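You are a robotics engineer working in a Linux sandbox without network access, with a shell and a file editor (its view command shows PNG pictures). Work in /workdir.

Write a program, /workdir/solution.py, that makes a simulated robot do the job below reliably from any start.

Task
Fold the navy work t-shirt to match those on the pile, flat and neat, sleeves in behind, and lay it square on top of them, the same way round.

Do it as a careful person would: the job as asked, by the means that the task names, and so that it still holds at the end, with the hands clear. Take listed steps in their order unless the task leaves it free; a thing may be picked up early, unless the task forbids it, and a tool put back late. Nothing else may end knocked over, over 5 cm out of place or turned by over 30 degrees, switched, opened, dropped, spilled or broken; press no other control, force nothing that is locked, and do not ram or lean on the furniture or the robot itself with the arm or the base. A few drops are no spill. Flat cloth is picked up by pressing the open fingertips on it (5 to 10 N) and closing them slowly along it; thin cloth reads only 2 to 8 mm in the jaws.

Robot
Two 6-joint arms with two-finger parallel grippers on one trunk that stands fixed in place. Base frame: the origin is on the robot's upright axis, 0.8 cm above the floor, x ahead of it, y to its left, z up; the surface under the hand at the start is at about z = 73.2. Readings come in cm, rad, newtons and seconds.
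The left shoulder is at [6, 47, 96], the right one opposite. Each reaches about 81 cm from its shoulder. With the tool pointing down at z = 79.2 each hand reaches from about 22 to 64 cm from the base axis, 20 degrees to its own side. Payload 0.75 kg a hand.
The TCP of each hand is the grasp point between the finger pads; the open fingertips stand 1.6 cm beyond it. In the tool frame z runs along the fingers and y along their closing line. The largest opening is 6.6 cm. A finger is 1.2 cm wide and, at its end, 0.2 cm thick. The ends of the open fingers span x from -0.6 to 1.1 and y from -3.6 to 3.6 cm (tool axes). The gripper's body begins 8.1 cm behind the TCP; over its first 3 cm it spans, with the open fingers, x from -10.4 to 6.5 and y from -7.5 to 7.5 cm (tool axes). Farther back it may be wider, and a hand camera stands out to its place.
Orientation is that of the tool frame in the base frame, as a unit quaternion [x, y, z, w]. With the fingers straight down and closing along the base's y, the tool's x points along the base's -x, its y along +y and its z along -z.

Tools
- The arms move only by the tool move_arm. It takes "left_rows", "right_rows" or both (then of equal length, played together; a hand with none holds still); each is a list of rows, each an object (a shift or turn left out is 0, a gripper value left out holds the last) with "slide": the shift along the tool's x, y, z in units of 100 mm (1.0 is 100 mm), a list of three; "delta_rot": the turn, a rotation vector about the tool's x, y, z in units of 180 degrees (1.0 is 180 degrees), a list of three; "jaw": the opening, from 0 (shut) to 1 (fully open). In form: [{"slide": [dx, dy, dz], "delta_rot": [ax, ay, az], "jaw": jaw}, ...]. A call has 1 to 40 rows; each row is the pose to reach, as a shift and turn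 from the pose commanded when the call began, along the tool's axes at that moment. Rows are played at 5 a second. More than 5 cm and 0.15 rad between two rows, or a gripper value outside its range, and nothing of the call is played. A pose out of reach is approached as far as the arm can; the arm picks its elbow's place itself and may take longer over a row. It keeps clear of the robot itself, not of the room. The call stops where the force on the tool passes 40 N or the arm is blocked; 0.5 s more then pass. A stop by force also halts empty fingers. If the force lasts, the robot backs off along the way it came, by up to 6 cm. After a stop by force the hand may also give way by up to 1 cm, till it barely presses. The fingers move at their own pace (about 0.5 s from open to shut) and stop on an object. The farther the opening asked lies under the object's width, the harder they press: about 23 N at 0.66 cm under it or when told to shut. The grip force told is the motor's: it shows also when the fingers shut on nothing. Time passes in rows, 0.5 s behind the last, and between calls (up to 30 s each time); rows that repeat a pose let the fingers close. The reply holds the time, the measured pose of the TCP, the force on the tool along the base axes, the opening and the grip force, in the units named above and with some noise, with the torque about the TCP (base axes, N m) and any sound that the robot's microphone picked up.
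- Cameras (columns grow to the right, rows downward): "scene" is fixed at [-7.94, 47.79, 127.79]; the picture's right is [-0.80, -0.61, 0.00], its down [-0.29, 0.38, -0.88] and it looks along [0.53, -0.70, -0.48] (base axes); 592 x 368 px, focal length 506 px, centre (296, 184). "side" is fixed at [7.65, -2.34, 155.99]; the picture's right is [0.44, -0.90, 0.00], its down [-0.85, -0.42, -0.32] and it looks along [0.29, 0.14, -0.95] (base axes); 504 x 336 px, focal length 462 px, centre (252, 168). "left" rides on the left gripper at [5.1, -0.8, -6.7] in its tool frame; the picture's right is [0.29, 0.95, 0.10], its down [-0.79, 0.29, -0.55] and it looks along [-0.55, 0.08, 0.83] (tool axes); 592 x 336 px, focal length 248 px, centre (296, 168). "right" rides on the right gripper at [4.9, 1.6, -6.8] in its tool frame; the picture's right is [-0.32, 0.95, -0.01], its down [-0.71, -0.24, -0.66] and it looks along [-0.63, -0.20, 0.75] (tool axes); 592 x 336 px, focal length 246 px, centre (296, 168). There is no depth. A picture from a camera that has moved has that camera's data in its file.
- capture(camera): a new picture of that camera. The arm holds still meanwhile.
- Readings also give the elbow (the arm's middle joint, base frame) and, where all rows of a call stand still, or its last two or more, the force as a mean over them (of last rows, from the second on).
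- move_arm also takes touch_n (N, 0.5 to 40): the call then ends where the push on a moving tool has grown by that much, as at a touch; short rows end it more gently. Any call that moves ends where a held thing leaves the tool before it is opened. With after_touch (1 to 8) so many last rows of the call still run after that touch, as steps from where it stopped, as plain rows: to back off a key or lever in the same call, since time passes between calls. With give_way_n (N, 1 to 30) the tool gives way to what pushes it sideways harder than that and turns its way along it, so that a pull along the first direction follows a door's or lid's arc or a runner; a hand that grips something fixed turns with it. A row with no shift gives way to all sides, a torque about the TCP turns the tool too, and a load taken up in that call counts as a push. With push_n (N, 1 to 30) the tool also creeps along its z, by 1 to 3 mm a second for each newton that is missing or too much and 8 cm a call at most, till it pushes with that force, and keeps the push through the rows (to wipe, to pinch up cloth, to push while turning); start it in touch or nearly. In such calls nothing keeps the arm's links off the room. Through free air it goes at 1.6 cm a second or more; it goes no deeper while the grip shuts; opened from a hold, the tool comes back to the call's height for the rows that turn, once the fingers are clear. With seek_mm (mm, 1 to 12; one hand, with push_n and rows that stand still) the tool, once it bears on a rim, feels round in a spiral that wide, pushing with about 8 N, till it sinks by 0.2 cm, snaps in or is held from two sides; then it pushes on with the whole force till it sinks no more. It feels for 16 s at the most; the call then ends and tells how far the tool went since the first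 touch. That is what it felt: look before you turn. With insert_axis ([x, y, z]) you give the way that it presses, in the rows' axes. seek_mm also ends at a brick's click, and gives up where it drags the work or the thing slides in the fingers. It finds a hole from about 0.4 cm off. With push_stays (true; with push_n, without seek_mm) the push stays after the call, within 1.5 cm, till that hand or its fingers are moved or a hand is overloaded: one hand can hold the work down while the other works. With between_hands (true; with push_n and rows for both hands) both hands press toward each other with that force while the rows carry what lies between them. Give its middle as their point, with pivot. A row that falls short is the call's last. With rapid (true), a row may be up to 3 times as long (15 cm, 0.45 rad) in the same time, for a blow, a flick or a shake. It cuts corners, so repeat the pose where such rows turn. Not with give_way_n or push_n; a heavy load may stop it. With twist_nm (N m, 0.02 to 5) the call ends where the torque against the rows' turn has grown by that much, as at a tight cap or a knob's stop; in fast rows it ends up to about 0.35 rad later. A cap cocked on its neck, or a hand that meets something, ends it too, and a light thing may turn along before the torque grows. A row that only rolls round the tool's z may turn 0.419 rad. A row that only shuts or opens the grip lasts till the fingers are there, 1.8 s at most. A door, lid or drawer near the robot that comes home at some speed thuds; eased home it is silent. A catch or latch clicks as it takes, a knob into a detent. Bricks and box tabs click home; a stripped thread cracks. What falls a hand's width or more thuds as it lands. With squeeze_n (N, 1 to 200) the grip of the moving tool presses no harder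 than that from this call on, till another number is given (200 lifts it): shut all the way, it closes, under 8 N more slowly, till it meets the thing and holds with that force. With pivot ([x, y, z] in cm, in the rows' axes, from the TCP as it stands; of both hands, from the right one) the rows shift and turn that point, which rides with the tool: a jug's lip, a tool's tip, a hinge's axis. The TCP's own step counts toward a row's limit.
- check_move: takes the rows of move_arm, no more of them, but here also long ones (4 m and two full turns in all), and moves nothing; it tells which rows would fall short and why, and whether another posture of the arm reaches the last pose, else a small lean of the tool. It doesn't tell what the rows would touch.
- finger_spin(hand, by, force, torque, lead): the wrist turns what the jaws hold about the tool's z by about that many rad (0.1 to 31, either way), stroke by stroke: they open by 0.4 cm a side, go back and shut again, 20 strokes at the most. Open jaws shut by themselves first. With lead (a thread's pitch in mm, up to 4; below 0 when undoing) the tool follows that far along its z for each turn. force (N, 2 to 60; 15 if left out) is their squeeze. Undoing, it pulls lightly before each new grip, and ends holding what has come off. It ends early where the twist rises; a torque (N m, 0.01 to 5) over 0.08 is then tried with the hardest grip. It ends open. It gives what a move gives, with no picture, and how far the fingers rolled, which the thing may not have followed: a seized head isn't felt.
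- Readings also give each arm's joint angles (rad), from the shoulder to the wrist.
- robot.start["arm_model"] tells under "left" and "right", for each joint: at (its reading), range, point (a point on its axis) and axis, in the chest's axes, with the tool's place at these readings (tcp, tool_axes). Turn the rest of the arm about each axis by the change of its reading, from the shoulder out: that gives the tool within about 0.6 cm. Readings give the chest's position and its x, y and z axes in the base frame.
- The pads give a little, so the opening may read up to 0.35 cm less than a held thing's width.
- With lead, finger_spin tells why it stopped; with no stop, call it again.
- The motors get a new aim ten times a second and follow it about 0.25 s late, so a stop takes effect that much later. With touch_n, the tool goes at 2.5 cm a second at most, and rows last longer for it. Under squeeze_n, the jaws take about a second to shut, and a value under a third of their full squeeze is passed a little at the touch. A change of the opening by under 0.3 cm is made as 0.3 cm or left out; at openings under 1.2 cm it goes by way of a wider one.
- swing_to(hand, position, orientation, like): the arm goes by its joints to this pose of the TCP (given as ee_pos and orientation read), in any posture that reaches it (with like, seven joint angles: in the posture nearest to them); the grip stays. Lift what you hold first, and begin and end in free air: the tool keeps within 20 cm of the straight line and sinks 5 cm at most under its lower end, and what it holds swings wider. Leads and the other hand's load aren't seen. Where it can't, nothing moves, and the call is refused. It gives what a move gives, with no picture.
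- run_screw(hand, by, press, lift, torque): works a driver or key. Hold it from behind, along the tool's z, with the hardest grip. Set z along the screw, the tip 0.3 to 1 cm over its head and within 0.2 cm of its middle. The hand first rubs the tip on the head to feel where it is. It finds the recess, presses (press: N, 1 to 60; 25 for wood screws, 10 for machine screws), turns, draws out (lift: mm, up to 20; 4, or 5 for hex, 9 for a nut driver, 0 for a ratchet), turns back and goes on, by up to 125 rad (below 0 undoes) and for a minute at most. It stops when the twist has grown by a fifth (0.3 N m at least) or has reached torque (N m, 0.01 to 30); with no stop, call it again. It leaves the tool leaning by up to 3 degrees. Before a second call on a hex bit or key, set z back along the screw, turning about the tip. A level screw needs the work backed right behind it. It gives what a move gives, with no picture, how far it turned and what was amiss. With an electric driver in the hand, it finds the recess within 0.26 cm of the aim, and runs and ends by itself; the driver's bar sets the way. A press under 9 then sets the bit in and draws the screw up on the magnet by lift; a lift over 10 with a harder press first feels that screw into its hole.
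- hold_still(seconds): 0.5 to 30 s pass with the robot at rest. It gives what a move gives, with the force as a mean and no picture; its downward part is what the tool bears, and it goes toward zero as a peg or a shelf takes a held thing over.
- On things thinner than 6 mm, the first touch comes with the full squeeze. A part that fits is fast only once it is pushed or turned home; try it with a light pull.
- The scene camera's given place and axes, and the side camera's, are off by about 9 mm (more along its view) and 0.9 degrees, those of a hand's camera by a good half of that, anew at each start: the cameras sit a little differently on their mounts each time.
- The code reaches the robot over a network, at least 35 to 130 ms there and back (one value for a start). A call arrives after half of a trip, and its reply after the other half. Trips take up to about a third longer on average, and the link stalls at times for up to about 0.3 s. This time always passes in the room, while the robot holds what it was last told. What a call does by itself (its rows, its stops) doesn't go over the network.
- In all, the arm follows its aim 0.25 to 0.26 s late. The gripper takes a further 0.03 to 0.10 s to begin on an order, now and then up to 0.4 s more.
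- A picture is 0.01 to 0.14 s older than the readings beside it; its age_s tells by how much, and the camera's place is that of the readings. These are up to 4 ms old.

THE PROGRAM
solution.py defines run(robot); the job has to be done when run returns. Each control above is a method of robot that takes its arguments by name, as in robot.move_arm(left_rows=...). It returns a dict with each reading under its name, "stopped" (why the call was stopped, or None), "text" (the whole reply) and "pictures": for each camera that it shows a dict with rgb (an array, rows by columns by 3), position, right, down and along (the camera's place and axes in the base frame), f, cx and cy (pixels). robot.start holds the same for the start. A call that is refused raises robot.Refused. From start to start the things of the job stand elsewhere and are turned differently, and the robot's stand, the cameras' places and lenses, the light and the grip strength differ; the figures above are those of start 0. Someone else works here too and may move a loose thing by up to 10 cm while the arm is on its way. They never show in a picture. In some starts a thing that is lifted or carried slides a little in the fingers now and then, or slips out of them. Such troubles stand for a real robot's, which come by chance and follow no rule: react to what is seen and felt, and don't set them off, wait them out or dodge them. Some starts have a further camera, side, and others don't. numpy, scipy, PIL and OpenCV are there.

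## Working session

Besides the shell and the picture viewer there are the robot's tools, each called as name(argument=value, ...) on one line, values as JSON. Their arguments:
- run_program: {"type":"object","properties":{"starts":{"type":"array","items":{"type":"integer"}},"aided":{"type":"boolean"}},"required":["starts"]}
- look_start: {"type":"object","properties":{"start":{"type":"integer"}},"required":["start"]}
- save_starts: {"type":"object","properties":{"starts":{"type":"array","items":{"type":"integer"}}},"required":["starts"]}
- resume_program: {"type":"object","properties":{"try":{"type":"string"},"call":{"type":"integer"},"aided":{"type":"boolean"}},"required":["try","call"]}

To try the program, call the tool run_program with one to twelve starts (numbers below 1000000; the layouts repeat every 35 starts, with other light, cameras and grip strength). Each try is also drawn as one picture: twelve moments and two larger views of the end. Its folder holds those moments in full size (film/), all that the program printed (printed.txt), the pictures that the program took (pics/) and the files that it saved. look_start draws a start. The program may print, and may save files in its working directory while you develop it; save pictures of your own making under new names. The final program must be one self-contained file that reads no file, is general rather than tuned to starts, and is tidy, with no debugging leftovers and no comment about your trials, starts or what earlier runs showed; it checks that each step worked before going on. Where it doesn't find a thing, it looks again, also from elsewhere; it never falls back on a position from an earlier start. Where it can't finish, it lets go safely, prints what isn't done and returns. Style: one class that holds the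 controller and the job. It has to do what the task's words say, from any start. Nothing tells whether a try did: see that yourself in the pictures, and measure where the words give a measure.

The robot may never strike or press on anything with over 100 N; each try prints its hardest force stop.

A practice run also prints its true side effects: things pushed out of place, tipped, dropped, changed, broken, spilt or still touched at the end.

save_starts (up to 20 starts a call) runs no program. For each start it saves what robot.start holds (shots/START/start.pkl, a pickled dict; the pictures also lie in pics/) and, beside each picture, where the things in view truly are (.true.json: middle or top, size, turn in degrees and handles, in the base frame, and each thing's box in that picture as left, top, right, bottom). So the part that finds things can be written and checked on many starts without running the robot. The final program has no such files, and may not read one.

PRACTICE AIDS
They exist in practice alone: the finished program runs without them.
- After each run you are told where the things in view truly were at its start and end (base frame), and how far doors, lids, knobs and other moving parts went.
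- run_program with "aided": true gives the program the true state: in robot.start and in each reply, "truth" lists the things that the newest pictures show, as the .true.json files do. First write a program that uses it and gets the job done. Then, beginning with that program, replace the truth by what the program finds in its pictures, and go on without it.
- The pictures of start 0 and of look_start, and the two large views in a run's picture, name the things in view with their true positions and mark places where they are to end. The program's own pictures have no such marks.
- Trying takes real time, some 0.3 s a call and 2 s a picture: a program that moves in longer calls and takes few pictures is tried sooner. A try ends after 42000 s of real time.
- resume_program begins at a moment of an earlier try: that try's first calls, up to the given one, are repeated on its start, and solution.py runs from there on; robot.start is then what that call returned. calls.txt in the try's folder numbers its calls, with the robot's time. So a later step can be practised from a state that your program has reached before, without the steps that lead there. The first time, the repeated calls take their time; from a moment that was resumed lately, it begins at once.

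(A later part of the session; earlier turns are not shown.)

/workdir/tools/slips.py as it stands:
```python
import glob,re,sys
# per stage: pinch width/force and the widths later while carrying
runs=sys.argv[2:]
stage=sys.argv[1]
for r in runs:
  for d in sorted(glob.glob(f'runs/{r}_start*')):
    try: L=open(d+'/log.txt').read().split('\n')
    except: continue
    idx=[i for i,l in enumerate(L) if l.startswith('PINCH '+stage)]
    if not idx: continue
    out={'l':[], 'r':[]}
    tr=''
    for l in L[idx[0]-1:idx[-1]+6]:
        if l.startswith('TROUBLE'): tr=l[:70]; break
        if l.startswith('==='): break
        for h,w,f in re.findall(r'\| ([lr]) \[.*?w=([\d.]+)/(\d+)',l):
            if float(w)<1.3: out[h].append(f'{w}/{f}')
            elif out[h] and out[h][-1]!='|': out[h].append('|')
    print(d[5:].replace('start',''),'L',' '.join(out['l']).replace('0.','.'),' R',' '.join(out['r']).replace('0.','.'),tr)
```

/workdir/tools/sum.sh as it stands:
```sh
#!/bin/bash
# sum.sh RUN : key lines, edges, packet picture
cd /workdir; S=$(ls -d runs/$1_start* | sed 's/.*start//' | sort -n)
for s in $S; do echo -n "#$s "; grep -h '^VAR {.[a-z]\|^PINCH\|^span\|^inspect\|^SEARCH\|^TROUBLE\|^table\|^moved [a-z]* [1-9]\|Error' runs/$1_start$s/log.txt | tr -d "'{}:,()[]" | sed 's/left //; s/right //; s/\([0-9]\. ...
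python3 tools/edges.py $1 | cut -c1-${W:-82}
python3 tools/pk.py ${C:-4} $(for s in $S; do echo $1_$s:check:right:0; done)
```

```bash
cd /workdir && cp -r src old/src_046; W=100 tools/sum.sh 046; python3 tools/tru.py 046; python3 tools/slips.py spread 046
```

```text
#280 VAR drag 22;edge 18.3 ;spr 0 0.26/28 0.16/28;hal 0 0.38/23 0.35/28;len 26.80 axis 21.79;sid 0 0.64/17;sid 0 0.38/28;bey 1.1;
#281 VAR drag 24.5;edge 27.27;spr 0 0.22/32 0.19/33;TROUBLE a move ended early stopped in row 8 hand the held thing the tool; the commanded pose is now the measured one;
#282 VAR drag 22;edge 17.8;spr 0 0.3/21 0.3/21;hal 0 0.34/21 0.34/21;len 28.24 axis 17.12;sid 0 0.65/12;sid 0 0.36/20;bey 2.4;
#283 VAR drag 24.5;edge 16.54;spr 0 0.27/29 0.2/30;hal 0 0.36/27 0.42/5;len 28.47 axis 8.73;sid 0 0.61/20;sid 0 0.45/6;bey 1.0;
#284 VAR drag 22;edge 24.47;spr 0 0.16/33 0.26/33;hal 0 0.34/32 0.34/21;len 28.98 axis 21.76;sid 0 0.61/25;sid 0 0.36/32;bey 1.4;
#285 VAR drag 24.5;edge 24.18;spr 0 0.18/33 0.27/33;hal 0 0.3/33 0.21/32;hal 1 0.45/10;len 29.06 axis 22.88;sid 0 0.6/24;sid 0 0.63/25;bey 2.0;
#286 VAR drag 22;edge 22.28;spr 0 0.2/33 0.16/33;hal 0 0.34/33 0.4/11;len 28.89 axis 19.41;sid 0 0.58/24;sid 0 0.38/33;bey 2.5;
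#287 VAR drag 24.5;edge 18.7 ;spr 0 0.26/33 0.19/32;hal 0 0.38/6 0.38/26;len 27.07 axis 20.43;sid 0 0.58/20;sid 0 0.38/11;bey 1.1;
#288 VAR drag 22;edge 18.97;spr 0 0.17/33 0.15/32;hal 0 0.34/26 0.36/32;len 25.85 axis 18.74;sid 0 0.67/24;sid 0 0.63/5;bey 1.1;
#289 VAR drag 24.5;edge 18.08;spr 0 0.26/22 0.17/22;hal 0 0.35/22 0.35/22;len 26.23 axis 13.51;sid 0 0.7/10;sid 0 0.38/6;bey 1.1;
#290 VAR drag 22;edge 17.48;spr 0 0.24/32 0.18/32;hal 0 0.48/7 0.33/32;len 28.46 axis 21.03;sid 0 0.78/6;sid 0 0.33/32;bey 1.2;
#291 VAR drag 24.5;edge 29.65;spr 0 0.2/22 0.2/23;hal 0 0.35/23 0.31/23;len 29.16 axis 20.26;sid 0 0.74/18;sid 0 0.59/7;bey 1.5;
      left(col mid fold)  right(col mid fold) bottom(l r) tips(l r) print x y a | believed pile - tr
 280  14.1  14.3  13.9 -14.6 -14.5 -14.8 -17.7 -16.8  17.3  17.1   0.1   0.9   4.2  -0.4  -0.3   1.0
 282  16.0  16.4  15.9 -14.8 -14.3 -13.9 -19.4 -17.6  17.4  17.7  -0.1   2.9   1.7  -0.0   1.0  -1.2
 283  12.9  13.0  13.1 -15.4 -14.9   nan -17.1 -17.6  18.7  17.8   2.9  -0.1  -3.4  -0.6  -0.6  -1.3
 284  14.2  14.3  14.1 -15.2 -14.7 -14.8 -18.4 -17.4  18.6  18.2   0.9   0.9   1.4  -0.2  -0.3   0.7
 285  14.9  15.1  15.1 -15.1 -15.2 -15.3 -20.2 -18.7  16.9  17.5  -0.2   0.2   1.4  -0.7  -0.4   0.9
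 286  14.4  13.9  14.0 -15.8 -15.3 -15.4 -19.6 -18.8  17.8  16.5   1.3  -0.8  -1.0  -0.8  -1.2  -1.6
 287  13.4  14.1  14.1 -15.5 -14.8 -14.2 -16.4 -17.6  18.0  18.0   3.1  -0.3  -7.8  -0.0  -0.7  -2.2
 288  14.8  14.9  14.6 -14.4 -14.4 -14.3 -16.7 -16.7  18.7  17.6   1.0   1.3   4.2  -0.4   0.1   1.8
 289  12.9  13.0  13.0 -15.7 -14.5   nan -16.6 -17.6  17.0  15.5  -0.6   0.8  -6.6  -1.0  -0.6  -1.5
 290  15.1  15.2  14.7 -14.0 -13.8   nan -19.7 -18.2  17.5  18.1  -0.1   0.3   0.5  -0.3   0.1   1.9
 291  14.8  14.8  14.4 -14.7 -14.9   nan -17.3 -17.7  18.0  17.1   1.5  -0.4  -5.4  -1.3  -0.3   1.6
mean  14.4  14.3  14.1 -15.1 -14.7 -14.8 -17.7 -17.6  17.8  17.6   0.9   0.3   0.5  -0.4  -0.3   0.7
 std   0.9   1.0   0.8   0.5   0.4   0.5   1.3   0.6   0.6   0.8   1.2   1.0   4.0   0.4   0.5   1.5
 280  15.1  14.2 -17.5  12.9 -15.6 -15.3  14.7 -14.6  16.7  -0.5  -1.2  -0.4   4.4  12.0   4.8  12.7  -5.0
 282  12.9  14.8 -20.0  12.5 -17.8 -12.4  13.9 -13.7  15.9   1.4  -1.9   0.9   4.2  10.0   5.7  12.7  -2.7
 283  19.0  12.0 -16.2  11.5 -14.2 -14.0  16.7 -15.6  19.4   0.7   0.8  -0.5   4.9  10.4   2.1  13.9  -6.2
 284  14.9  13.8 -19.1  11.3 -16.8 -15.3  16.2 -14.3  17.3  -0.7  -1.6  -0.9   4.1   8.2   4.3  11.9  -5.4
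 285  14.2  15.6 -19.5  14.7 -17.9 -14.5  15.2 -15.3  16.5   0.2  -2.5   0.1   4.7   6.6   4.0  10.2  -4.3
 286  13.4  15.2 -19.8  12.9 -17.5 -14.7  15.7 -14.7  16.8  -1.6  -2.6  -0.2   4.8   5.0   2.6   9.5  -5.2
 287  17.9  13.6 -15.6  12.6 -15.1 -13.1  16.3 -15.2  19.1  -2.1   1.0  -0.2   5.0  12.7   5.2  14.6  -6.0
 288  16.1  14.8 -15.3  12.4 -13.3 -13.8  17.4 -13.5  17.9  -0.6   1.2  -0.1   5.3  16.0   5.5  16.8  -4.2
 289  15.4  13.3 -16.7  11.9 -16.2 -12.3  12.3 -15.7  15.9  -1.3  -0.8  -0.6   5.5  12.7   0.2  13.9  -8.7
 290  14.2  14.3 -19.4  12.9 -18.0 -14.1  15.8 -14.0  16.8   0.6  -2.2   0.2   4.1   8.8   4.8  11.5  -3.7
 291  17.5  15.3 -15.8  13.2 -15.4 -14.7  15.7 -15.6  18.5  -2.9  -0.1  -0.2   5.4  11.4   4.9  11.1  -6.2
      topL        botL        botR        topR        neck        centre      top   hemR        hemL
 med  15.1  14.3 -17.5  12.6 -16.2 -14.1  15.7 -14.7  16.8  -0.6  -1.2  -0.2   4.8  10.4   4.8  12.7  -5.2
 std   1.8   1.0   1.8   0.9   1.5   1.0   1.3   0.8   1.2   1.2   1.4   0.4   0.5   3.0   1.6   2.0   1.5
046_280 L .26/28 .26/28 .26/28 |  R .16/28 .16/28 .16/28 | 
046_281 L .22/33 .19/33 .16/33  R .19/33 .19/33 .0/27 TROUBLE a move ended early (stopped in row 8 (right hand): the held th
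046_282 L .3/21 .29/21 .26/21 |  R .3/21 .3/21 .24/21 | 
046_283 L .27/30 .26/30 .23/30 |  R .2/30 .18/30 .17/30 | 
046_284 L .16/33 .16/33 .16/33 |  R .26/33 .2/33 .2/33 | 
046_285 L .18/33 .18/33 .18/33 |  R .27/33 .27/33 .24/33 | 
046_286 L .2/33 .2/33 .18/33 |  R .16/33 .16/33 .16/33 | 
046_287 L .26/33 .22/33 .22/33 |  R .19/33 .19/33 .16/33 | 
046_288 L .17/33 .15/33 .13/34 |  R .15/33 .15/33 .15/33 | 
046_289 L .26/23 .26/22 .23/22 |  R .17/22 .17/22 .17/22 | 
046_290 L .24/33 .21/33 .21/32 |  R .18/33 .18/33 .18/33 | 
046_291 L .2/22 .2/23 .2/23 |  R .2/23 .2/22 .2/23 | 
```

```bash
cd /workdir && wc src/* && cat src/1_head.py src/2_motion.py
```

```text
  150   957  6600 src/1_head.py
  192  1299 10556 src/2_motion.py
  164  1119  9779 src/3_vision.py
  135  1125  8461 src/4_find.py
  316  2245 18020 src/5_job.py
   70   464  4046 src/9_debug.py
    0    36   264 src/var.json
 1027  7245 57726 total
"""Folds a crumpled t-shirt like those on the pile and lays it square on top of them.

Lengths are in cm and headings in degrees, in the base frame; heights count from the table top.
"""
import itertools

import cv2
import numpy as np
from scipy import ndimage
from scipy.optimize import least_squares
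from scipy.spatial.transform import Rotation

# The robot: arm lengths, the beam that carries the arms, and points round a gripper (tool axes, from the finger tips).
HANDS = ('left', 'right')
SIDE = {'left': 1, 'right': -1}
SHOULDER = {'left': np.array([6., 47., 96.]), 'right': np.array([6., -47., 96.])}
UPPER, FORE, WRIST, TIP, ELBOW_OFFSET, REACH = 30.59, 30.0, 19.98, 1.6, 0.197, 59.2
BEAM_X, BEAM_Z = 18.2, 87.2
HULL = np.array([*itertools.product((-10.4, -2, 6.5), (-7.5, 0, 7.5), (-9.7, -12.7)),
                 *itertools.product((-4, 4), (-4, 4), (-17, -21.6))])
UP = np.array([0., 0., 1.])

# Likely size of the errors that calibration finds. Arm: joint zeros, joint give, camera mount. Fixed camera: its pose.
ARM_DOUBT = np.r_[np.radians([.5, .5, .7, 2.5, 1.5, 3, .4, .4, 1.5, 1, .4, .4, .4]), .3, .3, .3]
FIXED_DOUBT = np.diag([.01, .01, .01, .8, .8, .8])
ERRORS = {'left': slice(0, 16), 'right': slice(16, 32), 'scene': slice(32, 38), 'side': slice(38, 44)}

# The chart, a view of the table from straight above: its columns run along x, its rows along y.
CELL, ORIGIN, CHART = 0.2, np.array([6., -80.]), (440, 750)

# The shirt, lying flat: its width, its collar's width, and how far the fold across is from the hem.
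HEM, COLLAR, HEM_TO_FOLD = 46.5, 14., 30.6

# The pile: its pose while the shirt is folded onto it, and the radius at which its friction acts when it turns.
DOCK, FRICTION_RADIUS = (np.array([48., -22.]), -55.), 13.2


class Setback(Exception):
    """A step has not worked."""


class Moved(Setback):
    """The shirt no longer lies as the last pictures showed it."""


def unit(v):
    return np.asarray(v, float) / max(np.linalg.norm(v), 1e-9)


def heading(angle):
    return np.array([np.cos(np.radians(angle)), np.sin(np.radians(angle))])


def bearing(v):
    return np.degrees(np.arctan2(v[1], v[0]))


def wrap(angle):
    return (angle + 180) % 360 - 180


def offset(point, angle, ahead, left=0.):
    """The place so far ahead and to the left of point, for someone who faces along angle."""
    return np.asarray(point[:2], float) + ahead * heading(angle) + left * heading(angle + 90)


def arc(start, end, share):
    """The pose at that share of the steady shift and turn from one pose, a (place, heading), to another."""
    shift, turn = end[0] - start[0], end[1] - start[1]
    chord = share * np.sinc(share * turn / 360) / np.sinc(turn / 360) * np.linalg.norm(shift)
    return offset(start[0], bearing(shift) + (share - 1) * turn / 2, chord), start[1] + share * turn


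def local(points, place, angle):
    """How far points lie ahead and to the left of a place, for someone who faces along angle."""
    return (np.asarray(points) - place) @ np.array([heading(angle), heading(angle + 90)]).T


def disk(radius):
    size = 2 * int(round(radius / CELL)) + 1
    return cv2.getStructuringElement(cv2.MORPH_ELLIPSE, (size, size))


def places(mask):
    """Where the set cells of a chart lie."""
    return ORIGIN + CELL * np.argwhere(mask)[:, ::-1]


def sample(chart, points):
    """What a chart holds at these places."""
    cells = np.clip(np.rint((np.asarray(points) - ORIGIN) / CELL).astype(int), 0, np.array(CHART) - 1)
    return chart[cells[..., 1], cells[..., 0]]


def attitude(yaw, lean=0., toward=0.):
    """Tool axes: fingers down, turned by yaw, then leaned with the tips toward a bearing."""
    lean, toward = np.radians(lean), np.radians(toward)
    tilt = np.stack([lean * np.sin(toward), -lean * np.cos(toward), 0 * lean * toward], -1)
    turn = Rotation.from_rotvec(tilt) * Rotation.from_euler('z', yaw, degrees=True)
    return turn.as_matrix() @ np.diag([-1., 1., -1.])


def arm_shape(hand, tip, along):
    """For tools that point along these ways: wrist from the shoulder, upper arm's angle from upright, forearm's way."""
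    wrist = tip - (WRIST + TIP) * along - SHOULDER[hand]
    span, out = np.linalg.norm(wrist, axis=1), np.hypot(wrist[:, 0], wrist[:, 1])
    bend = np.arccos(np.clip((span ** 2 - UPPER ** 2 - FORE ** 2) / (2 * UPPER * FORE), -1, 1))
    upper = np.arctan2(out, wrist[:, 2]) - np.arctan2(FORE * np.sin(bend), UPPER + FORE * np.cos(bend))
    return wrist, upper, np.c_[(np.sin(upper + bend) / out)[:, None] * wrist[:, :2], np.cos(upper + bend)]


def strain(hand, tip, axes, floor, reach=REACH):
    """How far each attitude is from being usable with the finger tips at tip; 0 where it is."""
    wrist, upper, fore = arm_shape(hand, tip, axes[:, :, 2])
    pitch = np.arccos(np.clip((fore * axes[:, :, 2]).sum(1), -1, 1))
    hull = tip + np.einsum('nij,kj->nki', axes, HULL)
    beam = np.minimum(BEAM_X - hull[..., 0], BEAM_Z - hull[..., 2]).max(1)
    over = [np.linalg.norm(wrist, axis=1) - reach, 20 * (upper - ELBOW_OFFSET - 1.17), 10 * (pitch - 2.08), beam,
            floor + 2.0 - hull[..., 2].min(1)]
    return np.maximum(over, 0).sum(0)


def posture(hand, tip, yaw, floor, level=False):
    """The least leaning attitude that reaches tip, and its strain. level keeps both fingers equally high."""
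    if level:
        lean = np.arange(-40., 48.)
        toward, cost = np.full(len(lean), float(yaw)), abs(lean)
    else:
        lean, side = (g.ravel() for g in np.meshgrid(np.arange(0., 110., 2.), np.arange(-180., 180., 15.)))
        toward = bearing(tip - SHOULDER[hand]) + side
        cost = lean * (1 + abs(side) / 300)
    axes = attitude(yaw, lean, toward)
    bad = strain(hand, tip, axes, floor, REACH - 1 if level else REACH)
    best = np.argmin(1e4 * bad + cost)
    return axes[best], bad[best]


def levers(hand, tip, axes, point):
    """How each of an arm's errors turns (rows 0 to 2) and shifts (rows 3 to 5) a point that rides on its tool."""
    (wrist,), _, (fore,) = arm_shape(hand, tip, axes[None, :, 2])
    across = unit(np.cross(UP, wrist))
    pitch = np.cross(fore, axes[:, 2])
    pitch = unit(pitch * np.sign(pitch @ across) + 0.05 * across)
    hinges = np.array([UP, across, across, fore, pitch, axes[:, 2]])
    pivots = SHOULDER[hand] + np.array([0 * UP, 0 * UP, wrist - FORE * fore, wrist, wrist, wrist])
    joints = np.hstack([hinges, np.cross(hinges, point - pivots)]).T
    load = np.cross(hinges, tip - pivots)[:, 2] / [1, 50, 40, 10, 10, 1]
    return np.hstack([joints, (joints * load)[:, 1:5], np.kron(np.eye(2), axes)]) * ARM_DOUBT


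class ShirtFolder:
    """The controller and the job."""

    def __init__(self, robot):
        self.robot = robot
        self.state = dict(robot.start)
        self.errors = np.zeros(ERRORS['side'].stop)
        self.sent = {h: self.reading(h) for h in HANDS}
        self.aim = dict(self.sent)
        self.yaw = dict.fromkeys(HANDS, 0.)
        self.table = 74.
        self.edge = self.size = self.print = self.height = self.home = self.pile = None

    # ---------------------------------------------------------------- moving

    def reading(self, hand):
        """The finger tips and the tool's axes as the motors tell them."""
        axes = Rotation.from_quat(self.state[hand + '_orientation']).as_matrix()
        return np.array(self.state[hand + '_ee_pos']) + TIP * axes[:, 2], axes

    def amend(self, hand, pose, sign):
        """Turns a pose as read into the true one (sign 1), or a true one into what to ask for (sign -1)."""
        tip, axes = pose
        change = sign * levers(hand, tip, axes, tip)[:, :10] @ self.errors[ERRORS[hand]][:10]
        return tip + change[3:], Rotation.from_rotvec(change[:3]).as_matrix() @ axes

    def tip(self, hand):
        return self.amend(hand, self.reading(hand), 1)[0]

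    def lag(self, hand):
        return self.aim[hand][0] - self.tip(hand)

    def grip(self, hand):
        return self.state[hand + '_gripper_width'], self.state[hand + '_grip_force']

    def holds(self, hand, least=0.04):
        width, force = self.grip(hand)
        return least < width < 1.2 and force > 1.5

    def easy_yaw(self, hand, place, yaw):
        """The yaw nearest to the given one with which both fingers reach down to a place."""
        return min(yaw + np.arange(-60., 61., 3.),
                   key=lambda a: 1e3 * posture(hand, np.r_[place, self.table - 0.5], a, self.table, True)[1] + abs(a - yaw))

    def swing(self, hand, tip, axes, yaw):
        """Takes an empty hand through free air to a pose."""
        pose = self.amend(hand, (np.array(tip, float), axes), -1)
        self.state.update(self.robot.swing_to(hand=hand, position=(pose[0] - TIP * pose[1][:, 2]).tolist(),
                                              orientation=Rotation.from_matrix(pose[1]).as_quat().tolist()))
        self.sent[hand], self.aim[hand], self.yaw[hand] = pose, (np.array(tip, float), axes), yaw
        self.arrived([hand])

    def arrived(self, hands):
        """Raises a setback if the last move has ended early."""
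        self.rep('move', hands)  #D
        why = self.state['stopped'] or next((k for k in self.state if 'out of reach' in k), None)
        if why:
            self.state = {k: v for k, v in self.state.items() if 'out of reach' not in k}
            for hand in HANDS if self.state['stopped'] else hands:
                self.sent[hand] = self.reading(hand)
                self.aim[hand] = self.amend(hand, self.sent[hand], 1)
            raise Setback(f'a move ended early ({why})')

    def glide(self, goals, step=4.5, jaw=None, hold=0, **options):
        """Moves along straight lines, step a row. goals: for each hand equally many (finger tips, tool axes)."""
        paths = {h: [self.sent[h]] for h in goals}
        for poses in zip(*goals.values()):
            ends = {h: self.amend(h, pose, -1) for h, pose in zip(goals, poses)}
            moves = {h: (tip - paths[h][-1][0], Rotation.from_matrix(axes @ paths[h][-1][1].T).as_rotvec())
                     for h, (tip, axes) in ends.items()}
            count = 1 + int(max(max(np.linalg.norm(shift) / step, np.linalg.norm(turn) / 0.14) - 0.02
                                for shift, turn in moves.values()))
            for h, (shift, turn) in moves.items():
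                tip, axes = paths[h][-1]
                paths[h] += [(tip + t * shift, Rotation.from_rotvec(t * turn).as_matrix() @ axes)
                             for t in np.arange(1, count + 1) / count]
        paths = {h: path[1:] + path[-1:] * hold for h, path in paths.items()}
        self.aim.update({h: poses[-1] for h, poses in goals.items()})
        grip = {} if jaw is None else {'jaw': float(jaw)}
        for first in range(0, max(map(len, paths.values())), 40):
            rows = {}
            for h, path in paths.items():
                (tip0, axes0), part = self.sent[h], path[first:first + 40]
                rows[h + '_rows'] = [
                    {'slide': (axes0.T @ (tip - tip0 - TIP * (axes - axes0)[:, 2]) / 10).tolist(),
                     'delta_rot': (Rotation.from_matrix(axes0.T @ axes).as_rotvec() / np.pi).tolist(), **grip}
                    for tip, axes in part]
            self.state.update(self.robot.move_arm(**rows, **options))
            self.sent.update({h: path[:first + 40][-1] for h, path in paths.items()})
            self.arrived(list(goals))

    def go(self, ways, step=4.5, **options):
        """ways: for each hand equally many (x, y, height[, yaw]). The tools lean only as far as they must."""
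        at = {h: np.r_[self.aim[h][0], self.yaw[h]] for h in ways}
        goals = {h: [] for h in ways}
        for points in zip(*ways.values()):
            ends = {h: np.r_[p, at[h][len(p):]] + [0, 0, self.table, 0] for h, p in zip(ways, points)}
            count = 1 + int(max(max(np.linalg.norm((ends[h] - at[h])[:3]) / (2 * step), abs(ends[h] - at[h])[3] / 45)
                                for h in ways))
            for h, t in itertools.product(ways, np.arange(1, count + 1) / count):
                *tip, yaw = at[h] + t * (ends[h] - at[h])
                goals[h].append((np.array(tip), posture(h, np.array(tip), yaw, self.table)[0]))
                if (b := strain(h, np.array(tip), goals[h][-1][1][None], self.table)[0]) > 0: log('  !! strain', h, np.array(tip), b)  #D
            at = ends
        for h in ways:
            self.yaw[h] = at[h][3]
        self.glide(goals, step, **options)

    def carry(self, ways, **options):
        """Moves the hands that hold the shirt, and checks that they still do."""
        self.go(ways, **options)
        if not all(map(self.holds, ways)):
            raise Setback('the shirt has slipped out of the fingers')

    def press(self, spots, height=0., jaw=0., level=True, force=5., views=None):
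        """Sets the finger tips down on what lies at about that height. spots: for each hand (place, yaw).

        With the views that the spots were chosen from, it first makes sure that the cloth still lies as they show it.
        """
        poses, above = {}, {}
        for h, (place, yaw) in spots.items():
            tip = np.r_[place, self.table + height]
            axes, bad = posture(h, tip, yaw, self.table + height, level)
            if bad > 0.8:
                raise Setback(f'the {h} hand cannot reach {np.round(place)}')
            tip += UP * max(-1.1 * axes[2, 0], 0.6 * axes[2, 0])
            poses[h], self.yaw[h] = (tip, axes), yaw
            tip = tip + 3 * UP - 8 * axes[:, 2]
            above[h] = [(tip, posture(h, tip, yaw, self.table, level)[0])]
        self.glide(above, jaw=jaw)
        if views and self.has_moved(views, spots):
            raise Moved('the shirt keeps being moved')
        self.glide({h: [(tip + 2 * UP, axes)] for h, (tip, axes) in poses.items()})
        free = {h: self.state[h + '_force'][2] for h in spots}
        poses = {h: (tip + self.lag(h) * [0.7, 0.7, 0], axes) for h, (tip, axes) in poses.items()}
        give = {h: min(1, (np.linalg.norm(spots[h][0] - SHOULDER[h][:2]) / 40) ** 2) for h in spots}
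        deeper = {h: [(tip + d * UP, axes) for d in (1.6, 0.9, 0.45 - 0.3 * give[h])] for h, (tip, axes) in poses.items()}
        for _ in range(16):
            try:
                self.glide(deeper)
            except Setback:
                if 'force' not in (self.state['stopped'] or ''):
                    raise
            lack = {h: force + free[h] - self.state[h + '_force'][2] for h in spots if self.lag(h)[2] > -0.9}
            deeper = {h: [(self.aim[h][0] - UP * give[h] * (0.25 + min(f, 6) / 15), self.aim[h][1])]
                      for h, f in lack.items() if f > 0}
            if not deeper:
                return
        raise Setback('the finger tips have met nothing')

    def pinch(self, spots, views, opening, enough, inward=(0, 0)):
        """Pinches up flat cloth till the fingers hold enough of it, and tells where they did.

        spots: for each hand (place, yaw). enough: tells from width and force whether a hold is good.
        inward: the shift from one try to the next.
        """
        spots, wanting = dict(spots), list(spots)
        for more in (0, 1, 2):
            self.press({h: spots[h] for h in wanting}, jaw=min(1, opening + 0.2 * more), force=5 + 2 * more,
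                       views=None if more else views)
            down = {h: self.aim[h] for h in wanting}
            self.glide({h: [down[h]] * 2 for h in wanting}, jaw=0, squeeze_n=60)
            self.glide({h: [(tip + d * UP, axes) for d in (0.2, 1, 3)] for h, (tip, axes) in down.items()},
                       jaw=0, squeeze_n=200)
            log('PINCH', self.stage, more, {h: (self.state[h + '_gripper_width'], self.state[h + '_grip_force']) for h in wanting})  #D
            wanting = [h for h in wanting if not (self.holds(h) and (more == 2 or enough(*self.grip(h))))]
            if not wanting:
                return {h: place for h, (place, _) in spots.items()}
            self.glide({h: [(down[h][0] + 1.5 * UP, down[h][1])] for h in wanting}, jaw=opening)
            for h in wanting:
                place = spots[h][0] + inward
                yaw = self.easy_yaw(h, place, spots[h][1])
                if posture(h, np.r_[place, self.table], yaw, self.table, True)[1] < 0.5:
                    spots[h] = place, yaw
        raise Setback('a pinch has caught no cloth')

    def let_go(self, ways, opening=0.45):
        """Opens the hands and lifts them off. ways: for each hand the level shift with which it leaves."""
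        goals = {}
        for h, way in ways.items():
            tip, axes = self.aim[h]
            goals[h] = [(tip, axes), (tip + np.r_[0.5 * way, 0.6], axes)]
            goals[h] += [(p, posture(h, p, self.yaw[h], self.table)[0]) for p in tip + [(*way, 2.5), (*way, 8)]]
        self.glide(goals, jaw=opening)

    def feel(self, place, height):
        """The z of the surface at a place, by touch."""
        self.press({'right': (place, 0.)}, height + 0.6, jaw=0.2, level=False)
        z = self.tip('right')[2]
        self.go({'right': [(*place, 14)]})
        return z
```

```bash
cd /workdir && cat src/5_job.py
```

```text
    # ---------------------------------------------------------------- the job

    def survey(self):
        """Looks over the table from many sides, calibrates on that, measures table and pile, and finds the shirt."""
        self.mark('survey')  #D
        views = []
        for hand in HANDS:
            self.swing(hand, (30, 45 * SIDE[hand], 113.4), attitude(0.), 0.)
            views.append(self.shoot(hand))
        fixed = [self.shoot(camera) for camera in ('scene', 'side') if camera in self.robot.start['pictures']]
        for hand in HANDS:
            for x, y, z, yaw, lean in ((35, 35, 116.4, -45., 0.), (42, 30, 114.4, -90., 0.), (42, 20, 104.4, -90., 15.),
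                                       (34, 12, 104.4, 0., 15.), (39.5, 8, 93.5, 0., 20.), (41.5, 40, 108.4, 0., 15.)):
                yaw *= SIDE[hand]
                self.swing(hand, (x, y * SIDE[hand], z), attitude(yaw, lean, yaw + 180), yaw)
                views.append(self.shoot(hand))
        if not self.calibrate(views + fixed):
            raise Setback('the pictures do not fit together')
        self.edge = self.find_edge(views)
        if abs(self.edge.deriv()(0)) > 0.4:
            raise Setback('the table stands so far askew that the hands cannot lay the shirt out on it')
        try:
            self.measure_pile(views[1:2] + views[-6:])
        except Setback:
            self.search(self.measure_pile, {'right': (42, -42)}, {'right': (56, -42)})
        self.home = self.pile
        cloth, bare, _ = self.chart(views)
        free = places(cv2.erode(np.uint8(bare), disk(3.5)))
        spot = free[np.linalg.norm(free - (36, -22), axis=1).argmin()]
        top = self.feel(offset(self.pile[0], self.pile[1], -8), 4)
        self.table = self.feel(spot, 0)
        self.height = top - self.table
        log('table', self.table, 'height', self.height, 'edge', self.edge.c); self.truth()  #D
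        return places(self.beside_pile(cloth)).mean(0)

    def find_pile(self, middle, angle, height=2.5):
        """Looks where the pile is, starting from where it should be."""
        views = []
        for ahead, left, enough in ((-7, -2, 0.8), (3, -2, 0.6), (-2, -14, 0.35)):
            views += self.look({'right': offset(middle, angle, ahead, left)}, 44)
            *pose, fit = self.match_pile(views, middle, angle, height)
            log('pile', pose[0], '%.1f fit %.2f' % (pose[1], fit)); self.truth(0)  #D
            if fit > enough:
                self.pile = tuple(pose)
                return
        raise Setback('the pile is not in sight')

    def stroke(self, start, end):
        """The way (x, y, yaw) of finger tips that push the pile along an arc between two poses, and its cost."""
        shift, turn = end[0] - start[0], end[1] - start[1]
        way = wrap(bearing(shift) - start[1] - turn / 2 - 45) + 45
        lever = FRICTION_RADIUS ** 2 * np.radians(turn) * np.sinc(turn / 360) / (np.linalg.norm(shift) + 0.01)
        face = 90 * round(way / 90)
        back, half = self.size[::-1 if face % 180 else 1] / 2 + (2 * (face == 180), 0)
        ahead, left = heading(way - face)
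        aside = -(lever + back * left) / ahead
        grip = offset((0, 0), face, -back, np.clip(aside, 4.5 - half, half - 4.5))
        poses = [arc(start, end, t) for t in np.linspace(0, 1, 7)]
        path = np.array([(*offset(*pose, *grip), pose[1] + face) for pose in poses])
        out = path[:, :2] - SHOULDER['right'][:2]
        faults = [abs(aside) - half + 3.5, (abs(way - face) - 28) / 3, np.linalg.norm(out, axis=1).max() - 60,
                  27 - path[:, 0].min(), path[:, 1].max() + 7, (abs(bearing(out.T) - path[:, 2]).max() - 160) / 3]
        length = np.linalg.norm(np.diff(path[:, :2], axis=0), axis=1).sum()
        return path, 10 + length + length ** 2 / 30 + abs(way - face) / 5 + 30 * np.maximum(faults, 0).sum()

    def next_stroke(self, goal, slack):
        """Of the cheapest one or two strokes that push the pile near a pose: the first one's end and way, and their cost."""
        shift, turn = goal[0] - self.pile[0], goal[1] - self.pile[1]
        plans = []
        for miss in slack * np.array(list(itertools.product(np.linspace(-1, 1, 5), repeat=3))):
            end = goal[0] + miss[:2], goal[1] + 3 * miss[2]
            path, cost = self.stroke(self.pile, end)
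            plans.append((end, path, cost + 12 * np.sum((miss / slack) ** 2)))
        for *aside, share in itertools.product(range(-12, 13, 2), range(-12, 13, 2), (0.2, 0.35, 0.5, 0.65, 0.8)):
            via = goal[0] - shift / 2 + aside, goal[1] - share * turn
            if abs(aside[1]) < abs(shift[1]) / 2 + 3 and via[0][0] > self.edge(via[0][1]) + 17:
                path, cost = self.stroke(self.pile, via)
                plans.append((via, path, cost + self.stroke(via, goal)[1]))
        return min(plans, key=lambda plan: plan[2])

    def push_pile(self, end, path, height):
        """Pushes the pile by its side with the open fingers, and looks where it has got to."""
        log('stroke', self.pile, end, path[[0, -1]].ravel())  #D
        first, last = (offset(p, p[2], -2.5 - height / 2) for p in path[[0, -1]])
        self.go({'right': [(*first, 18, path[0, 2]), (*first, 1.7)]}, jaw=1)
        self.go({'right': [(*offset(p, p[2], 0.5), 1.7, p[2]) for p in path]}, step=2.5)
        self.go({'right': [(*last, 3), (*last, 18)]})
        self.find_pile(*end, height)

    def draw_pile(self, place):
        """Draws the pile straight to a place, with the finger tips on its top, and looks where it has got to."""
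        log('draw', self.pile, place)  #D
        lead = unit(place - self.pile[0])
        self.press({'right': (self.pile[0] + 9 * lead, 0.)}, self.height, jaw=0.6, level=False)
        self.go({'right': [(*place + 10 * lead, self.aim['right'][0][2] - self.table)]}, step=2.5)
        self.go({'right': [(*place + 10 * lead, 14)]})
        self.find_pile(place, self.pile[1])

    def make_room(self):
        """Draws the pile aside if it stands where the shirt is to be laid out, or too far off to be pushed from there."""
        self.mark('room')  #D
        (x, y), angle = self.pile
        leftmost = y + abs(heading(angle))[::-1] @ self.size / 2
        if x > 53 or leftmost > -23.5:
            self.draw_pile(np.array([max(min(x, 47), self.edge(y) + 18), y - max(leftmost + 27, 0)]))

    def docked(self):
        """Whether the pile stands where both hands reach it."""
        shift = offset(*self.pile, -self.size[0] / 2) - offset(*DOCK, -self.size[0] / 2)
        return np.hypot(np.linalg.norm(shift) / 4.5, (self.pile[1] - DOCK[1]) / 17) < 1

    def fetch_pile(self, pin):
        """Slides the pile to where both hands reach it, while the left hand keeps the shirt in its place."""
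        self.mark('fetch')  #D
        untouched = self.pile is self.home
        self.find_pile(*self.pile)
        if untouched and not self.at_home():
            self.home = self.pile
        if self.docked():
            return
        self.press({'left': (pin, 20.)}, level=False)
        for _ in range(8):
            end, path, cost = self.next_stroke((DOCK[0] - (1.5, 0), DOCK[1] - 3), 2.5)
            log('cost %.0f' % cost)  #D
            if cost < 60 + 2.5 * np.linalg.norm(DOCK[0] - self.pile[0]):
                self.push_pile(end, path, 2.5)
            else:
                self.draw_pile(DOCK[0] - (3, (self.pile[1] - DOCK[1]) / 3.5))
            if self.docked():
                self.go({'left': [(*pin, 12)]})
                return
        raise Setback('the pile does not slide to where both hands reach it')

    def at_home(self):
        return np.linalg.norm(self.home[0] - self.pile[0]) < 2.5 and abs(self.home[1] - self.pile[1]) < 10

    def return_pile(self):
        """Pushes the pile back to where it stood."""
        self.mark('return')  #D
        for _ in range(8):
            if self.home is None or self.at_home():
                return
            self.push_pile(*self.next_stroke(self.home, 1.2)[:2], 5)
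        raise Setback('it does not slide there')

    def over(self, place, height):
        """The point at that height over a place, or higher where the pile is in the way."""
        gap = max(abs(local(place, *self.pile)) - self.size / 2)
        return *place, max(height, (self.height + 2.5) * (gap < 5))

    def find_hem(self, heap):
        """The corners of the hem, and the views that show them. A corner too near the robot is first drawn out."""
        sights = [{h: heap + (-8, 14 * SIDE[h] + left) for h in HANDS} for left in (-6, 6)]
        views, corners = self.search(self.hem_corners, *sights)
        for h in HANDS:
            if corners[h][0] < 19.4:
                log('corners', corners); self.truth()  #D
                spot, way = np.array([20.7, corners[h][1] - 1.2 * SIDE[h]]), np.array([3.8, 6. * SIDE[h]])
                self.press({h: (spot, 0.)}, views=views)
                self.go({h: [(*spot + way, self.aim[h][0][2] - self.table), (*spot + way, 10)]}, step=2)
                drawn = corners[h] + way
                views, corners = self.search(self.hem_corners, *sights)
                if np.linalg.norm(corners[h] - drawn) > 4.5:
                    corners[h] = drawn
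        log('corners', corners); self.truth()  #D
        return views, corners

    def spread(self, heap):
        """Lifts the shirt by the corners of its hem, and lays its lower half flat and face up, the hem farthest."""
        self.mark('spread')  #D
        views, corners = self.find_hem(heap)
        yaw = bearing(corners['left'] - corners['right']) - 90
        self.pinch({h: (offset(corners[h], yaw, max(0.6, 20.3 - corners[h][0]), -0.35 * SIDE[h]), yaw) for h in HANDS},
                   views, 0.6, lambda width, force: width > 0.12 and force > 12)
        drop, axis = np.array([max(25., self.edge(8) + 2), 8.]), -5.
        length = min(47, 73.5 - drop[0])

        def both(points, twist):
            return {h: [(*self.over(offset(drop, axis, ahead, (HEM / 2 - 1) * SIDE[h]), z),
                         axis + twist * SIDE[h] * np.clip((70 - z) / 25, 0, 1)) for ahead, z in points] for h in HANDS}

        self.carry(both([(9, 35), (2, 70), (0, 72)], 0), hold=2)
        self.carry(both([(0, 59), (0, length - 2), (length - 4, 4), (length, 2)], 80), step=3.5)
        self.let_go({h: np.array([0.5, 0.5 * SIDE[h]]) for h in HANDS})
        return {h: offset(drop, axis, length, HEM / 2 * SIDE[h]) for h in HANDS}

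    def fold_in_half(self, corners):
        """Lifts the shirt at the middle of each side, and lays it down with its lower half beneath."""
        self.mark('half')  #D
        sights = [{h: corners[h] - (back, inward * SIDE[h]) for h in HANDS} for back, inward in ((14, 2), (36, 6))]
        views, ends = self.search(lambda seen: self.waist(seen, corners), *sights)
        self.spy(); self.truth()  #D
        self.pinch({h: (ends[h], -90. * SIDE[h]) for h in HANDS}, views, 0.7, lambda width, force: width > 0.26)
        self.spy('left'); self.truth()  #D
        half, taut = np.linalg.norm(ends['left'] - ends['right']) / 2, 1.6
        neck, axis = np.array([32., -5.]), 14.

        def both(points):
            return {h: [(*self.over(offset(neck, axis, ahead, (half + more) * SIDE[h]), z), axis - 90 * SIDE[h])
                        for ahead, more, z in points] for h in HANDS}

        self.carry(both([(6, 0, 18), (-3, taut, 40), (-5, taut, 42)]), hold=2)
        self.spy('scene')  #D
        self.carry(both([(-4.5, taut, 36.5), (4.5, taut, 28), (29, taut, 3.2), (33, taut, 2), (35, 0.4, 1.7)]), step=3.5)
        self.let_go({h: np.array([0.5, 0.5 * SIDE[h]]) for h in HANDS})
        return neck, axis

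    def fold_sides(self, pose):
        """Hangs the shirt from one fold line, and lays it on the pile, out and back, so that both sides end up beneath."""
        self.mark('sides')  #D
        neck, axis = pose
        corner = offset(neck, axis, 35.5, HEM / 2)
        sights = {'left': corner - (8, 6), 'right': offset(neck, axis, 14, 1)}
        shoulder, waist = self.search(lambda seen: (self.shoulder(seen, neck, axis), self.fold_end(seen, corner)), sights)[1]
        self.spy(); self.truth()  #D
        length = np.linalg.norm(waist - shoulder)
        chest = shoulder + np.clip(1.2 * (length - 25.6), 0, 6) * unit(waist - shoulder)
        self.fetch_pile(shoulder + (1.5, -2))
        self.mark('sides')  #D
        views, waist = self.search(lambda seen: self.fold_end(seen, corner), sights)
        self.spy(); self.truth()  #D
        axis = bearing(waist - shoulder)
        log('span', length, np.linalg.norm(waist - shoulder), 'axis', axis)  #D
        twist = {'left': -90, 'right': 0}
        self.go({'left': [(*waist - (4, 0), 16, axis + twist['left'])]})
        chest = self.pinch({'right': (chest, self.easy_yaw('right', chest, axis))},
                           views, 1., lambda width, force: width + force / 130 > 0.65, 1.5 * heading(axis))['right']
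        self.pinch({'left': (waist, self.easy_yaw('left', waist, axis + twist['left']))},
                   None, 0.72, lambda width, force: width > 0.12)
        spare = np.linalg.norm(chest - shoulder)
        gathered = 2.5 * (self.grip('left')[1] < 14)
        start = offset((chest + waist) / 2, axis, -gathered / 2)
        end = offset(*self.pile, (gathered - spare) / 2 - 1.2, 3.2 - self.size[1] / 2)
        out = self.pile[1] + 91
        stages = [(start + t * (end - start), axis + k * (out + 90 - axis), z)
                  for t, k, z in ((0, 0.15, 20), (0, 0.4, 56 + self.height), (1, 1, 55 + self.height))]

        def aside(hand, z, taut=2.4):
            return SIDE[hand] * (length - spare - gathered + taut + z / 32) / 2

        self.carry({h: [(*offset(middle, angle, aside(h, z)), z, angle + twist[h])
                        for middle, angle, z in stages] for h in HANDS}, hold=8)
        self.spy('side', 'scene'); self.truth()  #D
        width, hang = self.size[1], (HEM + self.size[1]) / 2

        def both(points):
            return {h: [np.r_[offset(end, out, ahead, aside(h, z, *taut) - drift), z + self.height]
                        for ahead, drift, z, *taut in points] for h in HANDS}

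        self.carry(both([(1.5, 0, hang + 15), (13, 1.1, hang + 1), (var('drag', 22.5), 1.6, hang - 3.5), (width + 2, 2.4, width - 6.5),
                         (width - 8.5, 2.4, width - 2), (width - 13.5, 2.4, width - 7.5), (4, 0, 5.5)]), step=3.2)
        behind = {h: np.r_[self.lag(h)[:2] @ heading(out) * heading(out), 0.6 * self.lag(h)[2]] for h in HANDS}
        self.carry({h: way + behind[h] for h, way in both([(0, 0, 3.3, 3), (0, 0, 3.1, 0)]).items()}, step=2.5)
        self.spy('side', 'scene', 'left', 'right')  #D
        self.let_go({'left': offset((0, 0), out, -0.4, 0.7), 'right': offset((0, 0), out, -1.5, -0.7)})
        self.go({'left': [(30, 30, 30, 0)], 'right': [(*self.aim['right'][0][:2], 26, 30)]})

    def pat(self):
        """Pats the folds along both sides flat."""
        self.mark('pat')  #D
        way = [(*offset(*self.pile, ahead * side, (self.size[1] / 2 - 3.5) * side), self.height + z, self.pile[1] + 90)
               for side in (-1, 1) for ahead in np.array([-11, 0, 11]) - 2 * side for z in (10, 1.2, 1.1, 10)]
        self.go({'right': way}, jaw=1)

    def inspect(self):
        """Checks that the shirt lies square on the pile, print up and the same way round, with nothing sticking out."""
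        self.mark('check')  #D
        views = [view for ahead in (-7, 7) for view in self.look({'right': offset(*self.pile, ahead)}, 44)]
        cloth, bare, marks = self.chart(views, self.height + 1.5)
        line = self.outline(cloth)
        line = line[sample(cv2.dilate(np.uint8(bare), disk(1)), line) > 0]
        beyond = (abs(local(line, *self.pile)) - self.size / 2).max(initial=0)
        middle, angle, fit = self.match([(marks, self.print)], *self.pile, 0.7)
        log('inspect beyond %.1f fit %.2f angle %.1f' % (beyond, fit, angle - self.pile[1]), local(middle, *self.pile)); self.spy('side', 'scene'); self.truth()  #D
        if beyond > 3.5 or fit < 0.3 or np.linalg.norm(middle - self.pile[0]) > 4:
            raise Setback('it does not lie square on the pile')

    def stand_back(self):
        """Lays down what the hands still hold, and lifts them clear."""
        holding = [h for h in HANDS if self.holds(h, -1)] if any(map(self.holds, HANDS)) else []
        self.go({h: [(*self.aim[h][0][:2], max(self.aim[h][0][2] - self.table, 0 if h in holding else 15))] for h in HANDS})
        if holding:
            self.go({h: [self.over(np.maximum(self.aim[h][0][:2], (45, -45)), 3)] for h in holding})
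            self.let_go(dict.fromkeys(holding, np.zeros(2)))
        self.go({h: [(32, 30 * SIDE[h], 30, 0)] for h in HANDS}, jaw=1)

    def fold(self):
        """The steps in their order. Each hands on what it knows of the shirt, and starts anew if the shirt is moved."""
        known = self.survey()
        self.make_room()
        for step in (self.spread, self.fold_in_half, self.fold_sides):
            for last in (False, False, False, True):
                try:
                    known = step(known)
                    break
                except Moved:
                    if last:
                        raise
        self.pat()
        self.inspect()

    def run(self):
        for part, failure in ((self.fold, 'The shirt is not neatly folded on the pile'),
                              (self.stand_back, 'The hands are not clear'),
                              (self.return_pile, 'The pile is not back in its place'),
                              (self.stand_back, 'The hands are not clear')):
            try:
                part()
            except (Setback, self.robot.Refused) as trouble:
                print(f'{failure}: {trouble}.')
                log('TROUBLE', trouble); self.spy('side', 'left', 'right')  #D
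        self.spy('side', 'scene'); self.truth()  #D


def run(robot):
    ShirtFolder(robot).run()
```

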